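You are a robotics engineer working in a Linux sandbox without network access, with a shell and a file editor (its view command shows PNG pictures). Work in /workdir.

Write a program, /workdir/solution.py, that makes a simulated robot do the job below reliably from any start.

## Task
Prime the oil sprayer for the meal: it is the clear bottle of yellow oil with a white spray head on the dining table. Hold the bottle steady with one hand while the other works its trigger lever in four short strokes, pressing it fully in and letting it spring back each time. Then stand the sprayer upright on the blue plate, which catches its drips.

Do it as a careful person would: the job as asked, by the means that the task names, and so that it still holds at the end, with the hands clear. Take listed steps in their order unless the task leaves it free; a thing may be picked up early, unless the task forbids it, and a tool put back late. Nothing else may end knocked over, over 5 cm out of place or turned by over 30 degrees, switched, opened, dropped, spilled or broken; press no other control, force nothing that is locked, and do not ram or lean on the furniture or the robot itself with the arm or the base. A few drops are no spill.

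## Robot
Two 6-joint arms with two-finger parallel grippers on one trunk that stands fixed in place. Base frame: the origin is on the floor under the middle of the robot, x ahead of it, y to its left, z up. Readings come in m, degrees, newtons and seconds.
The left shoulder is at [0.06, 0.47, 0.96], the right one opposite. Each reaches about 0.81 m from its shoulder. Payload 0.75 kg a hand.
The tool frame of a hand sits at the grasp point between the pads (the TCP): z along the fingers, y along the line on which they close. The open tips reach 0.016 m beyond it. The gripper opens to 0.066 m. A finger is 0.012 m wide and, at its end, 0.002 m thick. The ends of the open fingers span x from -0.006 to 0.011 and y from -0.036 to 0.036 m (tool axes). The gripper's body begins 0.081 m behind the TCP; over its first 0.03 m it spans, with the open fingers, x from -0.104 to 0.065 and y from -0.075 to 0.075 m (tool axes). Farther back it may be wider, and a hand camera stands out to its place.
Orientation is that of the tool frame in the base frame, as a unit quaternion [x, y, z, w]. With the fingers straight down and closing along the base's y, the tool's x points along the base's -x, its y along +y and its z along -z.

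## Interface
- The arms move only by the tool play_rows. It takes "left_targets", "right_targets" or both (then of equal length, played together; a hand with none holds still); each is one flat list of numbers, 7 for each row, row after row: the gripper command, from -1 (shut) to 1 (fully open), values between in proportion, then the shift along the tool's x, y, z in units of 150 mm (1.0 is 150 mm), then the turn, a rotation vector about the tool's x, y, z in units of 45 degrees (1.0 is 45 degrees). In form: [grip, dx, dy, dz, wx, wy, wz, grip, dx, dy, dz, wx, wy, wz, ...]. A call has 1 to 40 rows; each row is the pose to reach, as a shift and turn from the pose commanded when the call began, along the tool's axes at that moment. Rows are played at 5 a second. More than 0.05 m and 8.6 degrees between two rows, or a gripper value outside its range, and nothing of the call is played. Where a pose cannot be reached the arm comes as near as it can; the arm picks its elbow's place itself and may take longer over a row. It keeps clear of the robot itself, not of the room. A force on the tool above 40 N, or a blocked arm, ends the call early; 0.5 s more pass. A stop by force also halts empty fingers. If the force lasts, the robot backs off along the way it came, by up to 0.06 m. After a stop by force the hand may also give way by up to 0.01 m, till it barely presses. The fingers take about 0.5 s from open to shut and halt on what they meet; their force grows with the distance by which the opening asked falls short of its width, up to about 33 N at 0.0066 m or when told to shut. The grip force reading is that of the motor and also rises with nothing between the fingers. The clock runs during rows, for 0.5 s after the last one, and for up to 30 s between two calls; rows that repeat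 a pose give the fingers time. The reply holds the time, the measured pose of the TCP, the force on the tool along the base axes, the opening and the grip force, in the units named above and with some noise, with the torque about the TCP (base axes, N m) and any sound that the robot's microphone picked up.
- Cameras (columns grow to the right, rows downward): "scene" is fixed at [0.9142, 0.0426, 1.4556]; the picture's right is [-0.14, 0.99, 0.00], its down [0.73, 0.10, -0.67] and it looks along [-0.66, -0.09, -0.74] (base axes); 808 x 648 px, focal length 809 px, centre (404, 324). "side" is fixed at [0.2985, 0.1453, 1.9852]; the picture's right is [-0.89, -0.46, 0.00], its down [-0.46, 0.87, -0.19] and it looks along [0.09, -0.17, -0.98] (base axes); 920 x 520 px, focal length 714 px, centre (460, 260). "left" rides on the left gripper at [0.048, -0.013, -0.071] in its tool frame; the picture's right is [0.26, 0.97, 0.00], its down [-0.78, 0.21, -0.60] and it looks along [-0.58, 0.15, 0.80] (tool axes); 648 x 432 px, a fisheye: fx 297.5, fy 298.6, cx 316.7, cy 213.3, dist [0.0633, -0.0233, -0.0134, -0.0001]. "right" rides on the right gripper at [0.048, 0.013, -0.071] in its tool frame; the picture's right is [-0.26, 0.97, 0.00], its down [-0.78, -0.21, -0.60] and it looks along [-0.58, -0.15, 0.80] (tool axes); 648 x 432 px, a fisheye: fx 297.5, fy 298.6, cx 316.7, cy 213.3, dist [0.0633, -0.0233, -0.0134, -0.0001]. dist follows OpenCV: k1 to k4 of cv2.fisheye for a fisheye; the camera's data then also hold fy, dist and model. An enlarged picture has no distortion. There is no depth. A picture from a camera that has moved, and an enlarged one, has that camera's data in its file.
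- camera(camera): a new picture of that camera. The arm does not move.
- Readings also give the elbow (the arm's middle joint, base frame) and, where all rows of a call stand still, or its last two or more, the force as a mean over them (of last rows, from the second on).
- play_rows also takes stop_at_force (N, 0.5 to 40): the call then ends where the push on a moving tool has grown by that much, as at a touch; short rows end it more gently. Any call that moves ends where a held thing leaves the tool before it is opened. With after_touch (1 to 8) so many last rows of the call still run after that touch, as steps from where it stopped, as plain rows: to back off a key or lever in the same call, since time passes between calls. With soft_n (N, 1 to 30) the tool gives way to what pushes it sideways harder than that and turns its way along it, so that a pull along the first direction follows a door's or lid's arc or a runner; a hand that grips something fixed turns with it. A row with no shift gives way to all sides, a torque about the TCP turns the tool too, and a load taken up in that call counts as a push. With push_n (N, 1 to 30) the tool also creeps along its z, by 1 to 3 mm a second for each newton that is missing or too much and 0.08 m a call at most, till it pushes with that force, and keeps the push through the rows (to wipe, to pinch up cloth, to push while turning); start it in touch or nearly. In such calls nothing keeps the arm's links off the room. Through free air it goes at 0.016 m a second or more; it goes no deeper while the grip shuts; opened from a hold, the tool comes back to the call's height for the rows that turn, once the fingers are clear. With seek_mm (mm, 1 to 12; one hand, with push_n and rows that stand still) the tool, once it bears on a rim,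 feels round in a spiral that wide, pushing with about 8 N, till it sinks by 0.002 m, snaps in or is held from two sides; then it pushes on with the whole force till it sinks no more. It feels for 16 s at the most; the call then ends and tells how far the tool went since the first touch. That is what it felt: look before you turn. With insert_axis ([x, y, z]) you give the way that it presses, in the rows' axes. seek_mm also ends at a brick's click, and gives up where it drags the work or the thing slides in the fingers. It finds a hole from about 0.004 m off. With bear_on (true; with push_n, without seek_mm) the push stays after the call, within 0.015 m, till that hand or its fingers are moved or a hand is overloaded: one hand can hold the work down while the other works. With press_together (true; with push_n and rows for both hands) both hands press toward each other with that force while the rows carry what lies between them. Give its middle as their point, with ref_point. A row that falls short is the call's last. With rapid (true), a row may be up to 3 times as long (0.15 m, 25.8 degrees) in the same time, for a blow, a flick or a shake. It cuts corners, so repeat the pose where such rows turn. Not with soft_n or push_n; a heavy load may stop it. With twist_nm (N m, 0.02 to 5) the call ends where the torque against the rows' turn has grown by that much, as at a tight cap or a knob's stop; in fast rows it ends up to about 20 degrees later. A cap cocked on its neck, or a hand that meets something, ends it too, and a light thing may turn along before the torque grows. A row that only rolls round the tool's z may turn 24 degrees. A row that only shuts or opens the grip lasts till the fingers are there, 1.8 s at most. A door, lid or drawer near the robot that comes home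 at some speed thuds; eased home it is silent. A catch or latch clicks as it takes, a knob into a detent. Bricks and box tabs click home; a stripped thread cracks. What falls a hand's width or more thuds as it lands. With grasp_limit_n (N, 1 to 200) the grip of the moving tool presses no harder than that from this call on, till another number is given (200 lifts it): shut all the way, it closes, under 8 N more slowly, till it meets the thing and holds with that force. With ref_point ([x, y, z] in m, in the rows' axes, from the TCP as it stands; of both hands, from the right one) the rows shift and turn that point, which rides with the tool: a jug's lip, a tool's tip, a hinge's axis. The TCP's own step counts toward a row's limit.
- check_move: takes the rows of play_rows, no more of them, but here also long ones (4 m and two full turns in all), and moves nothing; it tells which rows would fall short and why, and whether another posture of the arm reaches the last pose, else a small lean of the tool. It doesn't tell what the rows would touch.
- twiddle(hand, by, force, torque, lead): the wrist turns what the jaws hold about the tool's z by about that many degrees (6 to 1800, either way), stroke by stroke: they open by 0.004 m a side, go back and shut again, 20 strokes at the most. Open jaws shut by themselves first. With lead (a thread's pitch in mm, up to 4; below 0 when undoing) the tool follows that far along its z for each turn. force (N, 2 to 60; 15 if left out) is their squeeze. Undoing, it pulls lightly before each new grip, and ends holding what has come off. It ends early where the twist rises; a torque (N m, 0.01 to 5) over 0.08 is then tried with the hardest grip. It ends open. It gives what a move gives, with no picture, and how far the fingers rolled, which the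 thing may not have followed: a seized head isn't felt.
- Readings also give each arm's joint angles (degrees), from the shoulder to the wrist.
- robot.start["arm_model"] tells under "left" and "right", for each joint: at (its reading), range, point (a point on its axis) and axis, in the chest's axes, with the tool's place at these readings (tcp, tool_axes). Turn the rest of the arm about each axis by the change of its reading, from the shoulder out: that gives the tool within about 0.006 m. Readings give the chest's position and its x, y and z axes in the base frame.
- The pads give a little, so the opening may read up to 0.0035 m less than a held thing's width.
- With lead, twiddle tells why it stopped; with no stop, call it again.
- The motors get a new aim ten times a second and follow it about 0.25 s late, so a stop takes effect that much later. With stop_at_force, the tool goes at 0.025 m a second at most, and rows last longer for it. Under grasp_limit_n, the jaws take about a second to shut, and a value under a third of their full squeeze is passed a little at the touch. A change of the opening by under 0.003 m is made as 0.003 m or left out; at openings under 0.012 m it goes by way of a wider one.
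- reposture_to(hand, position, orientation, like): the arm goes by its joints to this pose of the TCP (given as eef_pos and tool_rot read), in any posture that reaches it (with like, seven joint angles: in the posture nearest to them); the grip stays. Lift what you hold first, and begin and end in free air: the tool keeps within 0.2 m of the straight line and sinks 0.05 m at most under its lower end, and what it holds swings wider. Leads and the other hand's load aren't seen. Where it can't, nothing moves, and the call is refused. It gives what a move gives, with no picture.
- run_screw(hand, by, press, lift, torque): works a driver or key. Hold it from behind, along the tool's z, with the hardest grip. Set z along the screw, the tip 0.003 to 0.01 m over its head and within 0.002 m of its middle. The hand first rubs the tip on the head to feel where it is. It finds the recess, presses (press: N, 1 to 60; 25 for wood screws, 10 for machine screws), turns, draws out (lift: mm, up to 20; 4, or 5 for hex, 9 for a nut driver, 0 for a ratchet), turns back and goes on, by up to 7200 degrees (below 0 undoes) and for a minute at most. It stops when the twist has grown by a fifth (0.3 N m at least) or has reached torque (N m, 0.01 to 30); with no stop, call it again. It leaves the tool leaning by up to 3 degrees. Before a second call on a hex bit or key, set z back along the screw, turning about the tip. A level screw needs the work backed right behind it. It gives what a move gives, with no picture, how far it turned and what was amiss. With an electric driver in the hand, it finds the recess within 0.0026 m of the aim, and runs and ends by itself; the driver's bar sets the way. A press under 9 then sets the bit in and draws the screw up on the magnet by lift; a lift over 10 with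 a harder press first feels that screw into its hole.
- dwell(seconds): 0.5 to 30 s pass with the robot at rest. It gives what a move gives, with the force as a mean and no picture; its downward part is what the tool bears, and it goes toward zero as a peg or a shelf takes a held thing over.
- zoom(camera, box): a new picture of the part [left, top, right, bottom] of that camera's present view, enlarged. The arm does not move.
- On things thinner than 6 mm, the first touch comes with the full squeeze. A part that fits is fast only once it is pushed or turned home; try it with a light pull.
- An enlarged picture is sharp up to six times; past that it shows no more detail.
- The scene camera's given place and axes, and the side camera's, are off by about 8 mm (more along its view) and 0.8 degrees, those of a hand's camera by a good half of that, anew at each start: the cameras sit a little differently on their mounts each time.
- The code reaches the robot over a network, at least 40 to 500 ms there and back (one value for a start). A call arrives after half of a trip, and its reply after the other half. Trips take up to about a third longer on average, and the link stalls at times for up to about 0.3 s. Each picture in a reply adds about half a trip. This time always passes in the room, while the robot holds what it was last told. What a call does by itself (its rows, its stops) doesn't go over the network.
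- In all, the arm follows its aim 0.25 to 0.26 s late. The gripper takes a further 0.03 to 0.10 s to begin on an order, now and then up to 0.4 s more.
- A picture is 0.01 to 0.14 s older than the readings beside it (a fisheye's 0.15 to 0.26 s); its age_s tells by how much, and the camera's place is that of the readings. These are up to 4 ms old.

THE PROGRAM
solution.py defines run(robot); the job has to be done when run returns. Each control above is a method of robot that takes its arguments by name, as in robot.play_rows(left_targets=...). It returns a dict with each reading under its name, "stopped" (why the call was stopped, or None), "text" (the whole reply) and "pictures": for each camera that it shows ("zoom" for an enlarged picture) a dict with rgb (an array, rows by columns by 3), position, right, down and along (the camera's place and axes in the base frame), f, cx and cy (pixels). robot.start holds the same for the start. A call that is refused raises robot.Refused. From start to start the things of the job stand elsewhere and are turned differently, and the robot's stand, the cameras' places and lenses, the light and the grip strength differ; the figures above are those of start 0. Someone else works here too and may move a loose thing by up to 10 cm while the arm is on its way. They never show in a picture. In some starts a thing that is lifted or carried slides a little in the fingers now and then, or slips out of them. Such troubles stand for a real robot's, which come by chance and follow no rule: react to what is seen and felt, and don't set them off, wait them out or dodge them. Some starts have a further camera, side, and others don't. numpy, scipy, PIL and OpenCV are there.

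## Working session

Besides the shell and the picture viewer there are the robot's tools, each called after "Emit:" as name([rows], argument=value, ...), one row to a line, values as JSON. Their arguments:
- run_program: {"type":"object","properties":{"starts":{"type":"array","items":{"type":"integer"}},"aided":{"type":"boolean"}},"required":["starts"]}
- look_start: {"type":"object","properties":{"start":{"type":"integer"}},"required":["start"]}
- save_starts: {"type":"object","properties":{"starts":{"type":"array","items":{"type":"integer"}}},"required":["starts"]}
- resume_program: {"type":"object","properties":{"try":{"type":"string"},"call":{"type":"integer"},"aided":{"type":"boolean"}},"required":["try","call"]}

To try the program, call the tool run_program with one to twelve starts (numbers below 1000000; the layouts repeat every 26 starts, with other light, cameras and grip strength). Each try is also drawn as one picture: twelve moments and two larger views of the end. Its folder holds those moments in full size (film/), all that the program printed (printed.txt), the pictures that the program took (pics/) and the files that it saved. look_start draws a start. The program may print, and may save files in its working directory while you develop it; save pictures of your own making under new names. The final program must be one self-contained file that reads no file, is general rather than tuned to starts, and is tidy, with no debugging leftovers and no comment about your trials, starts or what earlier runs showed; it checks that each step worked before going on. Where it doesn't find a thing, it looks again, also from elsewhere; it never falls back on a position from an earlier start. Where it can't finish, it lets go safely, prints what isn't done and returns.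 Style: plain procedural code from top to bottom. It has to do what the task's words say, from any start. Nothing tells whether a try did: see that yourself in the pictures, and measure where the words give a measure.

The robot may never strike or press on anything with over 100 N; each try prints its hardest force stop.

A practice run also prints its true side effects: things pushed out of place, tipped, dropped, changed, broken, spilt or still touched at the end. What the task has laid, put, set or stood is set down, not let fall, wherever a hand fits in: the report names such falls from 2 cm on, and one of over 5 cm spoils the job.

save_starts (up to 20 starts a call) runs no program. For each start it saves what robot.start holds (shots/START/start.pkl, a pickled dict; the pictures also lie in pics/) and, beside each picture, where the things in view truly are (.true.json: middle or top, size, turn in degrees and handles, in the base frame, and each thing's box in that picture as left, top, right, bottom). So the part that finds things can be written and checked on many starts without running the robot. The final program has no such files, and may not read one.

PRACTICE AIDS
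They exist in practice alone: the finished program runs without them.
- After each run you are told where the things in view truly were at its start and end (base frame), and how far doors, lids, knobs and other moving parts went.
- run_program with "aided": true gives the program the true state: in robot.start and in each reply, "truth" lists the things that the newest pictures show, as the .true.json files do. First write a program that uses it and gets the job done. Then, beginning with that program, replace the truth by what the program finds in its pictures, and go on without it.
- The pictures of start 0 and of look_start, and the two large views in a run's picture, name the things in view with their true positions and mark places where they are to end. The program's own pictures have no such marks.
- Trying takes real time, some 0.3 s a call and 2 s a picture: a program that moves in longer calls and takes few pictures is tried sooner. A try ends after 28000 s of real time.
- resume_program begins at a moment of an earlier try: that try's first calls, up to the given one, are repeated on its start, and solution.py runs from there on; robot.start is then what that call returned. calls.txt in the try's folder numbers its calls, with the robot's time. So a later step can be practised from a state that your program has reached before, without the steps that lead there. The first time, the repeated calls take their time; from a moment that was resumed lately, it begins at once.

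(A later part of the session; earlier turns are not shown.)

```bash
cd /workdir; cat runs/032_start9/printed.txt; cut -c1-200 runs/032_start9/log.txt | head -220
```

```text
Starting again: the bottle is not seen between the fingers
Starting again: no hand can take the sprayer where it stands
Starting again: the bottle is not seen between the fingers
Starting again: the trigger does not go fully in
Starting again: the trigger does not point to the side of the holding hand
The sprayer is primed and stands on the blue plate.
>survey #0
  travel r [ 0.3   -0.283  1.187] F[11  6  8] o0.066 err [-1.6 -1.6  5.6] q[39.8, -18.6, 0.0, 86.6, -2.8, 93.0, 9.7] t3.4
  travel l [0.298 0.282 1.188] F[ 8 -9 10] o0.066 err [-2.7  1.1  6.2] q[40.2, -18.9, 0.0, 86.8, -3.1, 92.7, 10.5] t5.2
  search_sprayer [0] foot [ 0.4721 -0.0783  0.768 ] lean [ 0.6 -0.2] nz 0.0 q [0.69, 0.8, 1.72]
  search_sprayer [1] foot [ 0.4545 -0.0265  0.7475] lean [ -5.8 -10.2] nz -0.5 q [0.84, 0.77, 1.61]
  search_sprayer [2] None
  search_plate [0.466 0.11  0.75 ] 0.87 true [0.47, 0.115, 0.761]
<survey foot [ 0.455 -0.062  0.75 ] nz -68 plate [0.466 0.11  0.75 ] obst 60 [true (0.460,-0.056,0.750) nz -68 tilt 0 trig -0.0]
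plan_grasp namespace(hand='right', grasp=(70), foot=array([ 0.45547924, -0.05466425,  0.75      ]), direction=(15), final=False, cost=(3.5617889668687286))
>grasp #5 right 70
  travel r [ 0.441 -0.18   1.136] F[0 4 6] o0.066 err [ 0.  -0.4  2. ] q[21.8, -5.7, 0.0, 117.3, -72.9, -41.8, 37.8] t19.1
  travel r [ 0.41  -0.194  0.885] F[2 1 6] o0.066 err [ 2.4 -0.9  2.7] q[21.5, 16.2, 0.0, 129.4, -72.8, -42.3, 37.6] t20.8
  fit [3] foot [ 0.4637 -0.07    0.7589] lean [-0.4  0.6] nz -0.0 q [0.68, 0.73, 1.71]
  fit [3] foot [ 0.4733 -0.079   0.7696] lean [ 0.9 -0.6] nz 0.0 q [0.69, 0.81, 1.73]
  fit [3] foot [ 0.4422 -0.0506  0.742 ] lean [-0.6  0.9] nz 0.0 q [0.58, 0.54, 1.65]
  search_sprayer [3] foot [ 0.4733 -0.079   0.7696] lean [ 0.9 -0.6] nz 0.0 q [0.69, 0.81, 1.73]
  has_moved False
  fit [4] foot [ 0.4779 -0.0539  0.7592] lean [ 1.3 -0.9] nz -68.1 q [0.71, 0.44, 1.46]
  drive r [ 0.452 -0.128  0.87 ] F[-3  0  0] o0.066 err [-1.   3.1 -1. ] [-0.3  0.3  0.2] t28.2 [true (0.460,-0.056,0.750) nz -68 tilt 0 trig -0.0]
  fit [5] foot [ 0.4722 -0.0608  0.7595] lean [ 1.1 -2.2] nz -68.1 q [0.85, 0.58, 1.54]
  drive r [ 0.462 -0.095  0.873] F[-4 -2  2] o0.066 err [-1.6  1.4  2.8] [ 0.5 -0.2  0.3] t32.0 [true (0.460,-0.056,0.750) nz -68 tilt 0 trig -0.0]
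  fit [6] foot [ 0.4699 -0.0605  0.7586] lean [ 1.3 -2.3] nz -68.1 q [0.78, 0.61, 1.37]
  drive r [ 0.473 -0.066  0.868] F[ 4  3 -1] o0.066 err [ 0.3 -0.7 -2.8] [-0.3  0.1 -0.2] t36.0 [true (0.460,-0.056,0.750) nz -68 tilt 0 trig -0.0]
  fit [7] foot [ 0.4693 -0.0586  0.7581] lean [ 1.1 -2.4] nz -68.1 q [0.63, 0.63, 1.26]
  set_grip r [ 0.472 -0.065  0.868] F[ 2  1 -1] o0.0576 [true (0.462,-0.056,0.750) nz -69 tilt 0 trig -0.0]
  fit [8] foot [ 0.4687 -0.0608  0.7578] lean [ 1.6 -2.2] nz -68.1 q [0.8, 0.62, 1.27]
  hold grip point in tool [-1.9  0.1 -0.3] axis [-55.3  -0.5 -14.9] nozzle -151.2 z0.750 [true (0.462,-0.056,0.750) nz -69 tilt 0 trig -0.0]
<grasp grip point in tool [-1.9  0.1 -0.3] axis [-55.3  -0.5 -14.9] nozzle -151.2 shift [0.014 0.003 0.008] [true (0.462,-0.056,0.750) nz -69 tilt 0 trig -0.0]
>draw_in #17
>carry #17 [ 0.455 -0.055  0.75 ] 15
  drive r [ 0.472 -0.067  0.902] F[-2 -1 -1] o0.0564 err [ 1.6 -1.5 -4.2] [-0.1  0.6  0. ] t43.1 [true (0.462,-0.062,0.750) nz -69 tilt 1 trig 1.3]
  fit [9] foot [ 0.4645 -0.0657  0.7566] lean [ 2.5 -2.1] nz -81.5 q [0.11, 0.69, 0.59]
  fit [9] foot [ 0.4644 -0.0656  0.7566] lean [ 2.5 -2.1] nz -81.5 q [0.11, 0.68, 0.59]
PRINT Starting again: the bottle is not seen between the fingers
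>straighten #19
  fit [10] foot [ 0.4633 -0.0669  0.7565] lean [ 2.8 -1.8] nz -81.5 q [0.11, 0.67, 0.57]
  fit [10] foot [ 0.462  -0.0714  0.7595] lean [3.3 0.9] nz -81.5 q [0.11, 0.48, 0.65]
>set_down #20
  drive r [ 0.475 -0.066  0.902] F[-2  0  1] o0.0563 err [2.1 1.2 9.6] [ 0.6 -0.8 -0. ] t49.2 [true (0.464,-0.060,0.750) nz -69 tilt 0 trig 1.2]
  drive r [ 0.476 -0.065  0.901] F[-7 -5  3] o0.0561 err [ 3.4  1.6 19.5] [ 2.  -1.2 -0.1] t52.5 [true (0.465,-0.060,0.750) nz -70 tilt 0 trig 0.7]
  travel r [ 0.476 -0.065  0.902] F[-5 -3  0] o0.0561 err [0.2 0.1 0.1] q[32.1, 35.2, 0.0, 104.8, -53.0, -50.0, 32.9] t53.8
  set_grip r [ 0.476 -0.065  0.901] F[-2 -2 -3] o0.066 [true (0.465,-0.060,0.750) nz -70 tilt 0 trig -0.0]
>withdraw #24 right
  drive r [ 0.448 -0.149  0.902] F[ 0  2 -4] o0.066 err [2.  0.7 1.1] [ 0.2 -0.1  0.2] t59.3 [true (0.465,-0.060,0.750) nz -70 tilt 0 trig -0.0]
  travel r [ 0.448 -0.149  1.146] F[ 1 -2 -9] o0.066 err [-0.4  0.3  2.9] q[22.8, 4.7, 0.0, 113.2, -58.2, -59.3, 28.0] t60.9
>survey #26
  travel r [ 0.3   -0.283  1.188] F[ 4  3 -6] o0.066 err [-1.  -1.4  7. ] q[40.0, -18.9, 0.0, 86.8, -3.1, 92.4, 10.3] t65.0
  search_sprayer [11] foot [ 0.4789 -0.0843  0.7714] lean [ 1.3 -0.9] nz 0.0 q [0.79, 0.78, 1.73]
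  search_sprayer [12] foot [ 0.4619 -0.0264  0.7419] lean [ -5.5 -10.1] nz -0.5 q [0.84, 0.76, 1.63]
  search_sprayer [13] None
  search_plate [0.466 0.11  0.75 ] 0.88 true [0.47, 0.115, 0.761]
<survey foot [ 0.459 -0.065  0.75 ] nz -72 plate [0.466 0.11  0.75 ] obst 70 [true (0.465,-0.060,0.750) nz -70 tilt 0 trig -0.0]
PRINT Starting again: no hand can take the sprayer where it stands
>survey #30
  search_sprayer [14] foot [ 0.4794 -0.0848  0.7721] lean [ 1.4 -1. ] nz 0.0 q [0.79, 0.78, 1.73]
  search_sprayer [15] foot [ 0.4622 -0.027   0.7364] lean [-5.2 -9.8] nz -0.5 q [0.84, 0.74, 1.58]
  search_sprayer [16] None
  search_plate [0.466 0.11  0.75 ] 0.88 true [0.47, 0.115, 0.761]
<survey foot [ 0.459 -0.065  0.75 ] nz -72 plate [0.466 0.11  0.75 ] obst 67 [true (0.465,-0.060,0.750) nz -70 tilt 0 trig -0.0]
plan_grasp namespace(hand='right', grasp=(85), foot=array([ 0.45547924, -0.05466425,  0.75      ]), direction=(30), final=False, cost=(3.579876858484427))
>grasp #33 right 85
  travel r [ 0.488 -0.194  1.094] F[0 2 5] o0.066 err [0.8 0.1 1.2] q[14.2, 7.6, 0.0, 101.2, -98.7, -55.4, 49.4] t87.8
  travel r [ 0.447 -0.205  0.884] F[3 2 5] o0.066 err [ 0.9 -0.3  2. ] q[14.1, 25.1, 0.0, 112.6, -98.8, -55.5, 49.5] t89.3
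  fit [17] foot [ 0.4662 -0.0723  0.7574] lean [-0.2  0.6] nz 0.0 q [0.67, 0.71, 1.7]
  fit [17] foot [ 0.477  -0.082   0.7688] lean [ 0.8 -0.6] nz 0.0 q [0.73, 0.78, 1.72]
  fit [17] foot [ 0.4471 -0.055   0.7403] lean [-1.2  1.6] nz 0.0 q [0.54, 0.51, 1.66]
  search_sprayer [17] foot [ 0.477  -0.082   0.7688] lean [ 0.8 -0.6] nz 0.0 q [0.73, 0.78, 1.72]
  has_moved False
  fit [18] foot [ 0.4775 -0.0526  0.763 ] lean [ 0.6 -4.3] nz -71.9 q [0.65, 0.46, 1.54]
  drive r [ 0.472 -0.14   0.867] F[ 7  3 -4] o0.066 err [ 0.8  0.8 -1.5] [-0.   0.3 -0.1] t96.9 [true (0.465,-0.060,0.750) nz -70 tilt 0 trig -0.0]
  fit [19] foot [ 0.4765 -0.0623  0.7628] lean [ 1.1 -2.3] nz -71.9 q [0.82, 0.59, 1.56]
  drive r [ 0.474 -0.098  0.874] F[ 6  2 -2] o0.066 err [-1.7  2.1  0.3] [ 0.3 -0.1  0.3] t100.9 [true (0.465,-0.060,0.750) nz -70 tilt 0 trig -0.0]
  fit [20] foot [ 0.4725 -0.0621  0.7612] lean [ 1.5 -2.2] nz -71.9 q [0.76, 0.55, 1.38]
  drive r [ 0.475 -0.065  0.873] F[2 1 0] o0.066 err [-0.3  1.  -0. ] [ 0.2 -0.1  0.1] t104.9 [true (0.465,-0.060,0.750) nz -70 tilt 0 trig -0.0]
  fit [21] foot [ 0.4702 -0.0621  0.7596] lean [ 1.7 -2.2] nz -71.9 q [0.71, 0.62, 1.22]
  set_grip r [ 0.475 -0.065  0.873] F[2 0 0] o0.0566 [true (0.466,-0.060,0.750) nz -70 tilt 0 trig -0.0]
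  fit [22] foot [ 0.4714 -0.0622  0.7595] lean [ 1.6 -2.2] nz -72.0 q [0.72, 0.64, 1.22]
  hold grip point in tool [ 1.7  0.2 -0.8] axis [-55.4  -0.2 -14.8] nozzle 39.9 z0.750 [true (0.466,-0.060,0.750) nz -70 tilt 0 trig -0.0]
<grasp grip point in tool [ 1.7  0.2 -0.8] axis [-55.4  -0.2 -14.8] nozzle 39.9 shift [0.012 0.003 0.01 ] [true (0.466,-0.060,0.750) nz -70 tilt 0 trig -0.0]
>draw_in #45
>carry #45 [ 0.455 -0.055  0.75 ] 30
  drive r [ 0.475 -0.065  0.91 ] F[-10  -4   1] o0.0485 err [ 0.3  0.1 -0.9] [-0.1 -0.  -0. ] t112.1 [true (0.470,-0.063,0.750) nz -70 tilt 2 trig -0.0]
  fit [23] foot [ 0.4671 -0.0747  0.7882] lean [4.2 3.5] nz 124.7 q [0.12, 0.39, 0.52]
  fit [23] foot [ 0.4665 -0.0756  0.7881] lean [4.4 3.7] nz 124.8 q [0.15, 0.41, 0.49]
PRINT Starting again: the bottle is not seen between the fingers
>straighten #47
  fit [24] foot [ 0.4693 -0.0661  0.7635] lean [ 3.3 -0.1] nz 124.5 q [0.04, 0.38, 0.59]
  fit [24] foot [ 0.4699 -0.0783  0.7878] lean [3.4 4.6] nz 124.7 q [0.11, 0.41, 0.59]
>set_down #48
  drive r [ 0.478 -0.064  0.91 ] F[1 1 2] o0.0419 err [ 2.9  1.4 10.1] [ 1.  -0.3 -0.2] t118.2 [true (0.470,-0.061,0.750) nz -71 tilt 0 trig -0.0]
  drive r [ 0.479 -0.062  0.91 ] F[-6 -5  9] o0.0419 err [ 3.5  2.7 20.5] [ 1.8 -0.5 -0.2] t121.4 [true (0.470,-0.060,0.750) nz -71 tilt 1 trig -0.0]
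  travel r [ 0.479 -0.062  0.911] F[-6 -4  1] o0.0419 err [0.1 0.1 0.2] q[27.7, 39.5, 0.0, 93.4, -75.8, -59.2, 47.7] t122.6
  set_grip r [ 0.478 -0.062  0.911] F[-6 -3 -1] o0.0659 [true (0.470,-0.061,0.750) nz -71 tilt 0 trig -0.0]
>withdraw #52 right
  drive r [ 0.472 -0.152  0.909] F[ 2  0 -3] o0.0659 err [ 0.3 -0.  -1.3] [-0.4  0.  -0.3] t128.3 [true (0.470,-0.061,0.750) nz -71 tilt 0 trig -0.0]
  travel r [ 0.483 -0.15   1.117] F[ 0  1 -8] o0.0659 err [ 1.3 -0.7  0.5] q[17.1, 15.6, 0.0, 96.4, -81.6, -67.2, 42.9] t129.9
>survey #54
  travel r [ 0.3   -0.283  1.188] F[ 4  0 -7] o0.0659 err [-1.5 -1.9  6.7] q[40.0, -18.7, 0.0, 86.6, -3.2, 92.9, 10.1] t134.2
  search_sprayer [25] foot [ 0.4843 -0.0858  0.772 ] lean [ 1.5 -1.1] nz 0.0 q [0.77, 0.79, 1.72]
  search_sprayer [26] foot [ 0.465  -0.0294  0.7413] lean [-5.5 -9.9] nz -0.5 q [0.83, 0.76, 1.58]
  search_sprayer [27] None
  search_plate [0.466 0.11  0.75 ] 0.85 true [0.47, 0.115, 0.761]
<survey foot [ 0.464 -0.066  0.75 ] nz -72 plate [0.466 0.11  0.75 ] obst 65 [true (0.470,-0.061,0.750) nz -71 tilt 0 trig -0.0]
plan_grasp namespace(hand='right', grasp=(55), foot=array([ 0.45547924, -0.05466425,  0.75      ]), direction=(0), final=False, cost=(3.663905360663645))
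>grasp #58 right 55
  travel r [ 0.406 -0.166  1.173] F[-2  1  7] o0.0659 err [-0.1 -0.6  1. ] q[33.4, -13.2, 0.0, 125.2, -35.5, -32.9, 19.5] t147.9
  travel r [ 0.384 -0.179  0.885] F[1 1 7] o0.0659 err [0.6 1.3 3.3] q[33.6, 11.2, 0.0, 138.3, -35.4, -33.1, 19.4] t149.5
  fit [28] foot [ 0.4746 -0.0763  0.7608] lean [0.  0.1] nz 0.0 q [0.72, 0.76, 1.71]
  fit [28] foot [ 0.4856 -0.0865  0.7729] lean [ 1.4 -1.2] nz 0.0 q [0.7, 0.79, 1.71]
  fit [28] foot [ 0.4569 -0.0602  0.744 ] lean [-1.1  1.3] nz 0.0 q [0.52, 0.48, 1.67]
  search_sprayer [28] foot [ 0.4856 -0.0865  0.7729] lean [ 1.4 -1.2] nz 0.0 q [0.7, 0.79, 1.71]
  has_moved False
  fit [29] foot [ 0.486  -0.0682  0.7583] lean [ 1.3 -2.6] nz -72.1 q [0.69, 0.61, 1.53]
  drive r [ 0.444 -0.14   0.866] F[ 1  1 -1] o0.0659 err [ 1.  -0.7 -2.5] [-0.2  0.3 -0.5] t157.0 [true (0.470,-0.061,0.750) nz -71 tilt 0 trig -0.0]
  fit [30] foot [ 0.4858 -0.0708  0.7574] lean [ 0.6 -2.3] nz -72.1 q [0.77, 0.54, 1.56]
  drive r [ 0.466 -0.101  0.867] F[ 2  2 -5] o0.0659 err [-2.4  1.5 -1.8] [ 0.3 -0.1  0.5] t161.0 [true (0.470,-0.061,0.750) nz -71 tilt 0 trig -0.0]
  fit [31] foot [ 0.4814 -0.0695  0.7568] lean [ 1.  -2.4] nz -72.1 q [0.74, 0.57, 1.36]
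  drive r [ 0.484 -0.075  0.864] F[ 2  2 -1] o0.0659 err [ 1.1 -0.4 -4.9] [-0.4  0.5  0.1] t165.0 [true (0.471,-0.061,0.750) nz -73 tilt 0 trig -0.0]
  drive r [ 0.484 -0.075  0.863] F[-2  0 -1] o0.0659 err [ 0.5 -1.2 -5.2] [-0.4  0.4 -0.1] t167.3 [true (0.471,-0.061,0.750) nz -73 tilt 0 trig -0.0]
  drive r [ 0.483 -0.076  0.864] F[-1  1 -5] o0.0659 err [-0.1 -1.7 -4.3] [-0.2  0.3 -0.1] t169.5 [true (0.471,-0.061,0.750) nz -73 tilt 0 trig -0.0]
  drive r [ 0.485 -0.075  0.87 ] F[ 2  1 -3] o0.0659 err [ 1.6 -0.5  1.1] [ 0.2 -0.2 -0.5] t171.9 [true (0.471,-0.061,0.750) nz -73 tilt 0 trig -0.0]
  fit [32] foot [ 0.4796 -0.0678  0.7563] lean [ 1.3 -2.1] nz -72.1 q [0.65, 0.6, 1.25]
  set_grip r [ 0.483 -0.074  0.87 ] F[ 2  3 -1] o0.0571 [true (0.472,-0.062,0.750) nz -74 tilt 0 trig -0.0]
  fit [33] foot [ 0.4805 -0.0698  0.7561] lean [ 1.5 -2. ] nz -72.1 q [0.6, 0.63, 1.22]
  hold grip point in tool [ 1.7 -0.  -0.3] axis [-55.4  -0.9 -14.4] nozzle -133.1 z0.750 [true (0.472,-0.062,0.750) nz -74 tilt 0 trig -0.0]
<grasp grip point in tool [ 1.7 -0.  -0.3] axis [-55.4  -0.9 -14.4] nozzle -133.1 shift [ 0.016 -0.002  0.006] [true (0.472,-0.062,0.750) nz -74 tilt 0 trig -0.0]
>draw_in #73
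>carry #73 [ 0.455 -0.055  0.75 ] 0
  drive r [ 0.483 -0.074  0.907] F[-2 -1 -8] o0.0571 err [ 0.5 -1.3 -1. ] [ 0.3  0.3 -0.5] t179.1 [true (0.473,-0.063,0.787) nz -74 tilt 0 trig -0.0]
  fit [34] foot [ 0.4806 -0.07    0.7934] lean [ 1.4 -2.3] nz -79.0 q [0.65, 0.61, 1.26]
  hold grip point in tool [1.4 0.  0.3] axis [-55.5  -0.7 -14.4] nozzle -133.1 z0.787 [true (0.473,-0.063,0.787) nz -74 tilt 0 trig -0.0]
  drive r [ 0.479 -0.067  0.913] F[ 3  3 -5] o0.0571 err [1.8 0.6 5. ] [ 0.5  0.1 -0.4] t184.8 [true (0.468,-0.050,0.797) nz -101 tilt 1 trig -0.0]
  drive r [ 0.476 -0.068  0.908] F[-6 -8 -5] o0.0571 err [-0.8 -0.5  0.7] [ 0.1  0.1 -0.2] t187.2 [true (0.466,-0.051,0.793) nz -101 tilt 1 trig -0.0]
  fit [35] foot [ 0.4738 -0.0627  0.7948] lean [ 1.4 -2.9] nz -106.6 q [0.64, 0.66, 1.22]
  hold grip point in tool [ 1.6 -0.3  0.5] axis [-55.5  -1.4 -14.1] nozzle -133.0 z0.789 [true (0.466,-0.051,0.793) nz -101 tilt 1 trig -0.0]
  drive r [ 0.47  -0.058  0.909] F[ 1 -1 -5] o0.0561 err [-1.2  2.7  1.4] [0.4 0.1 0.7] t193.1 [true (0.460,-0.039,0.793) nz -130 tilt 3 trig -0.0]
  fit [36] foot [ 0.4741 -0.0583  0.7921] lean [-1.4 -0.9] nz -133.5 q [0.52, 0.46, 1.25]
  hold grip point in tool [ 4.7 -2.4  2.1] axis [-55.1   0.2 -15.8] nozzle -133.0 z0.786 [true (0.460,-0.039,0.793) nz -130 tilt 3 trig -0.0]
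>survey #80
  search_sprayer [37] foot [ 0.4679 -0.0548  0.8051] lean [-2.   1.2] nz 0.0 q [0.59, 0.76, 1.55]
  search_sprayer [38] None
  search_plate [0.466 0.11  0.75 ] 0.84 true [0.47, 0.115, 0.761]
<survey foot [ 0.449 -0.036  0.75 ] nz -132 plate [0.466 0.11  0.75 ] obst 47 [true (0.460,-0.039,0.793) nz -130 tilt 3 trig -0.0]
>straighten #82
  fit [39] foot [ 0.4631 -0.0535  0.7905] lean [ 2.1 -2.4] nz -133.4 q [0.64, 0.55, 1.29]
  hold grip point in tool [ 7.4 -0.4 -1.5] axis [-55.9  -1.3 -12.4] nozzle -133.3 z0.784 [true (0.460,-0.039,0.793) nz -130 tilt 3 trig -0.0]
>set_down #83
  drive r [ 0.47  -0.058  0.9  ] F[ 0 -2 -3] o0.0561 err [ 0.1 -0.3  0.5] [ 0.   0.  -0.4] t201.4 [true (0.460,-0.039,0.784) nz -130 tilt 3 trig -0.0]
  drive r [ 0.47  -0.058  0.89 ] F[-2 -2 -4] o0.0561 err [-0.4 -0.5  0.5] [-0.1 -0.1  0.1] t204.0 [true (0.460,-0.039,0.773) nz -130 tilt 3 trig -0.0]
  drive r [ 0.47  -0.057  0.879] F[ 1  5 -6] o0.0561 err [-0.3  1.1 -0.3] [0.3 0.1 0.1] t206.3 [true (0.460,-0.038,0.762) nz -130 tilt 2 trig -0.0]
  drive r [ 0.47  -0.057  0.868] F[ 4  7 -5] o0.0561 err [-0.2  0.9 -0.9] [0.  0.1 0.2] t208.7 [true (0.460,-0.038,0.752) nz -130 tilt 2 trig -0.0]
  drive r [ 0.472 -0.056  0.866] F[ 1 -2 -1] o0.0561 err [2.  1.3 6.6] [ 0.  -0.7  0.2] t211.0 [true (0.462,-0.037,0.750) nz -130 tilt 2 trig -0.0]
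  drive r [ 0.475 -0.056  0.865] F[3 5 5] o0.0561 err [ 4.3  1.4 15.8] [ 0.8 -1.6 -0.4] t213.9 [true (0.465,-0.037,0.750) nz -130 tilt 0 trig -0.0]
  drive r [ 0.475 -0.056  0.865] F[-5 -8 14] o0.0561 err [ 4.6  1.8 25.7] [ 0.8 -1.9 -0.3] t217.5 [true (0.465,-0.037,0.750) nz -130 tilt 0 trig -0.0]
  travel r [ 0.475 -0.056  0.865] F[-4 -9  1] o0.0561 err [0.1 0.  0.2] q[61.8, 46.3, 0.0, 89.7, 77.5, -61.0, -42.1] t218.8
  set_grip r [ 0.475 -0.056  0.865] F[-4 -7  1] o0.066 [true (0.465,-0.036,0.750) nz -130 tilt 0 trig -0.0]
>withdraw #92 right
  drive r [ 0.384 -0.058  0.861] F[-2 -6 -2] o0.066 err [-1.4 -0.6 -4.7] [-0.3  0.3  0.2] t224.3 [true (0.465,-0.036,0.750) nz -130 tilt 0 trig -0.0]
  travel r [ 0.389 -0.045  1.065] F[ 0  5 -6] o0.066 err [0.4 0.6 0.4] q[72.3, 21.3, 0.0, 96.0, 83.8, -68.6, -37.3] t225.9
>survey #94
  travel r [ 0.299 -0.282  1.188] F[ 2  3 -7] o0.066 err [-1.9 -0.3  6.7] q[40.2, -18.7, 0.0, 86.5, -3.0, 92.8, 9.8] t230.2
  search_sprayer [40] foot [ 0.4772 -0.0614  0.7693] lean [1.1 0.1] nz 0.0 q [0.71, 0.77, 1.7]
  search_sprayer [41] None
  search_sprayer [42] None
  search_plate [0.466 0.11  0.75 ] 0.83 true [0.47, 0.115, 0.761]
<survey foot [ 0.459 -0.043  0.75 ] nz -132 plate [0.466 0.11  0.75 ] obst 38 [true (0.465,-0.036,0.750) nz -130 tilt 0 trig -0.0]
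plan_grasp namespace(hand='left', grasp=(-40), foot=array([0.466, 0.11 , 0.75 ]), direction=(-75.0), final=True, cost=(0.7771479004207752))
>grasp #98 left -40
  travel l [0.364 0.02  1.15 ] F[3 0 5] o0.066 err [-1.  -0.4  1.1] q[62.9, 1.8, 0.0, 108.7, 46.4, -27.1, -30.7] t240.2
  travel l [0.352 0.045 0.885] F[ 3 -3  5] o0.066 err [ 0.4 -1.4  2.6] q[63.0, 21.2, 0.0, 120.2, 46.6, -27.5, -31.1] t241.7
  fit [43] foot [ 0.4676 -0.0519  0.759 ] lean [0.  1.1] nz 0.0 q [0.7, 0.77, 1.69]
  fit [43] foot [ 0.4753 -0.0594  0.767 ] lean [0.7 0.4] nz 0.0 q [0.71, 0.76, 1.67]
  fit [43] foot [ 0.4532 -0.038   0.7447] lean [-1.   2.3] nz 0.0 q [0.61, 0.74, 1.68]
  search_sprayer [43] foot [ 0.4676 -0.0519  0.759 ] lean [0.  1.1] nz 0.0 q [0.7, 0.77, 1.69]
  has_moved False
  fit [44] foot [ 0.4689 -0.0323  0.7428] lean [0.4 0. ] nz -132.0 q [0.68, 0.31, 1.2]
  drive l [0.408 0.02  0.854] F[-3  3  1] o0.066 err [-0.4  0.6 -1.1] [0.4 0.2 0.3] t248.9 [true (0.465,-0.036,0.750) nz -130 tilt 0 trig -0.0]
  fit [45] foot [ 0.4694 -0.0285  0.7412] lean [ 1.4 -1.1] nz -132.0 q [0.63, 0.52, 1.37]
  drive l [ 0.446 -0.01   0.854] F[-1  2 -1] o0.066 err [-0.6 -0.7  0.2] [-0.  -0.2 -0.2] t252.9 [true (0.465,-0.036,0.750) nz -130 tilt 0 trig -0.0]
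  fit [46] foot [ 0.4668 -0.029   0.7414] lean [ 1.8 -1. ] nz -132.0 q [0.6, 0.47, 1.28]
  drive l [ 0.47  -0.031  0.851] F[-2  3 -2] o0.066 err [-0.8 -0.1 -2.4] [ 0.2  0.2 -0. ] t256.9 [true (0.465,-0.036,0.750) nz -130 tilt 0 trig -0.0]
  fit [47] foot [ 0.4668 -0.0299  0.7418] lean [ 1.9 -1.4] nz -132.0 q [0.65, 0.42, 1.08]
  set_grip l [ 0.47  -0.031  0.851] F[1 1 0] o0.0582 [true (0.465,-0.037,0.750) nz -130 tilt 0 trig -0.0]
  fit [48] foot [ 0.4664 -0.0302  0.7417] lean [ 2.  -1.3] nz -132.0 q [0.66, 0.45, 1.13]
  hold grip point in tool [-2.9 -0.7  0.8] axis [-55.3  -0.2 -14.8] nozzle -90.9 z0.750 [true (0.465,-0.037,0.750) nz -130 tilt 0 trig -0.0]
<grasp grip point in tool [-2.9 -0.7  0.8] axis [-55.3  -0.2 -14.8] nozzle -90.9 shift [ 0.008  0.014 -0.008] [true (0.465,-0.037,0.750) nz -130 tilt 0 trig -0.0]
>draw_in #110
>carry #110 [0.466 0.11  0.75 ] -75.0
  drive l [ 0.469 -0.031  0.883] F[ 3 -3 -7] o0.0582 err [-0.7 -0.  -6.2] [ 0.3  0.1 -0.1] t264.7 [true (0.465,-0.036,0.782) nz -130 tilt 0 trig -0.0]
  drive l [ 0.469 -0.032  0.887] F[ 2 -5 -9] o0.0582 err [-0.2 -1.1 -1.7] [-0.1  0.1 -0.4] t266.9 [true (0.465,-0.037,0.786) nz -131 tilt 0 trig -0.0]
  fit [49] foot [ 0.4665 -0.0317  0.7781] lean [ 1.9 -1.2] nz -131.4 q [0.65, 0.43, 1.18]
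  hold grip point in tool [-3.  -0.7  0.7] axis [-55.3  -0.2 -14.9] nozzle -90.9 z0.786 [true (0.465,-0.037,0.786) nz -131 tilt 0 trig -0.0]
  drive l [0.472 0.008 0.888] F[-1  2 -8] o0.0582 err [ 0.6  0.8 -0.7] [ 0.5 -0.1  0.4] t271.5 [true (0.466,0.002,0.786) nz -139 tilt 0 trig -0.0]
  fit [50] foot [0.4683 0.0098 0.779 ] lean [ 2.  -1.8] nz -139.3 q [0.66, 0.3, 1.16]
  hold grip point in tool [-2.8 -0.8  0.3] axis [-55.3   0.1 -14.9] nozzle -90.9 z0.787 [true (0.466,0.002,0.786) nz -139 tilt 0 trig -0.0]
  drive l [0.473 0.044 0.891] F[-1  2 -7] o0.0582 err [-0.2 -0.5  1.8] [ 0.2 -0.3 -0.2] t276.3 [true (0.466,0.038,0.788) nz -149 tilt 0 trig -0.0]
  fit [51] foot [0.4729 0.0453 0.782 ] lean [ 0.7 -1.3] nz -148.7 q [0.77, 0.23, 1.32]
  hold grip point in tool [-3.4 -0.1  0.8] axis [-55.1  -0.2 -15.8] nozzle -90.8 z0.790 [true (0.466,0.037,0.788) nz -149 tilt 0 trig -0.0]
  drive l [0.473 0.085 0.89 ] F[-2  2 -6] o0.0582 err [-0.9  1.2  1.6] [-0.2 -0.2 -0. ] t281.2 [true (0.465,0.078,0.786) nz -158 tilt 1 trig -0.0]
  fit [52] foot [0.4725 0.0847 0.7817] lean [ 0.7 -0.6] nz -157.2 q [0.77, 0.44, 1.25]
  hold grip point in tool [-3.7 -0.   0.1] axis [-54.8  -0.3 -16.8] nozzle -90.8 z0.790 [true (0.465,0.078,0.786) nz -158 tilt 1 trig -0.0]
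  drive l [0.478 0.122 0.892] F[ 4 -4 -6] o0.0582 err [2.  0.7 3.6] [ 0.  -0.5  0.2] t285.9 [true (0.469,0.116,0.785) nz -166 tilt 2 trig -0.0]
  fit [53] foot [0.4738 0.1279 0.7823] lean [ 3.3 -4.8] nz -165.7 q [0.78, 0.44, 1.32]
  hold grip point in tool [-3.2  1.1  3.1] axis [-55.7   1.3 -13.4] nozzle -91.3 z0.791 [true (0.469,0.116,0.785) nz -166 tilt 2 trig -0.0]
>survey #121
  search_sprayer [54] foot [0.4798 0.0962 0.8106] lean [ 3.8 -4.9] nz 0.2 q [0.68, 0.78, 1.57]
  search_sprayer [55] None
  search_plate [0.466 0.11  0.75 ] 0.79 true [0.47, 0.115, 0.761]
<survey foot [0.46  0.119 0.75 ] nz -164 plate [0.466 0.11  0.75 ] obst 52 [true (0.469,0.116,0.785) nz -166 tilt 2 trig -0.0]
>prime #123
  >approach_trigger #123 right -90.654
    travel r [ 0.569 -0.139  1.415] F[-11 -11  -2] o0.066 err [-0.5 -1.7  1.8] q[36.3, 17.4, 0.0, 48.2, -59.3, 11.6, 46.9] t294.6
    travel r [0.516 0.017 1.161] F[-5 -2  2] o0.066 err [-0.1  0.3  2.7] q[32.4, 53.0, 0.0, 13.2, -117.4, -70.6, 84.2] t297.3
    travel r [0.516 0.017 1.161] F[-5 -2  2] o0.066 err [-0.1  0.3  2.7] q[32.4, 53.0, 0.0, 13.2, -117.4, -70.6, 84.2] t297.3
    travel r [ 0.478 -0.008  0.938] F[26 16 -4] o0.066 err [-0.5 -0.7 -7.8] q[32.3, 49.8, 0.0, 53.4, -118.1, -71.6, 85.8] t299.2
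    fit [56] foot [0.4621 0.129  0.802 ] lean [ 4.2 -7.5] nz -165.7 q [0.62, 0.63, 1.45]
    drive r [0.482 0.002 0.974] F[12  8  0] o0.066 err [2.1 0.7 6.9] [ 0.1 -0.9 -0.2] t304.4 [true (0.468,0.116,0.786) nz -166 tilt 2 trig -0.0]
    drive r [0.479 0.    0.967] F[-10  -4  -1] o0.066 err [-0.4 -0.6  0.1] [0.1 0.3 0.2] t306.5 [true (0.468,0.116,0.786) nz -166 tilt 2 trig -0.0]
    fit [57] foot [0.4659 0.1271 0.8052] lean [ 3.7 -6.9] nz -165.6 q [0.67, 0.56, 1.26]
    sight_trigger [57] foot [0.4671 0.1216 0.8058] lean [ 3.3 -4.9] nz -165.7 q [0.7, 0.65, 0.51, 0.63, 0.71]
```

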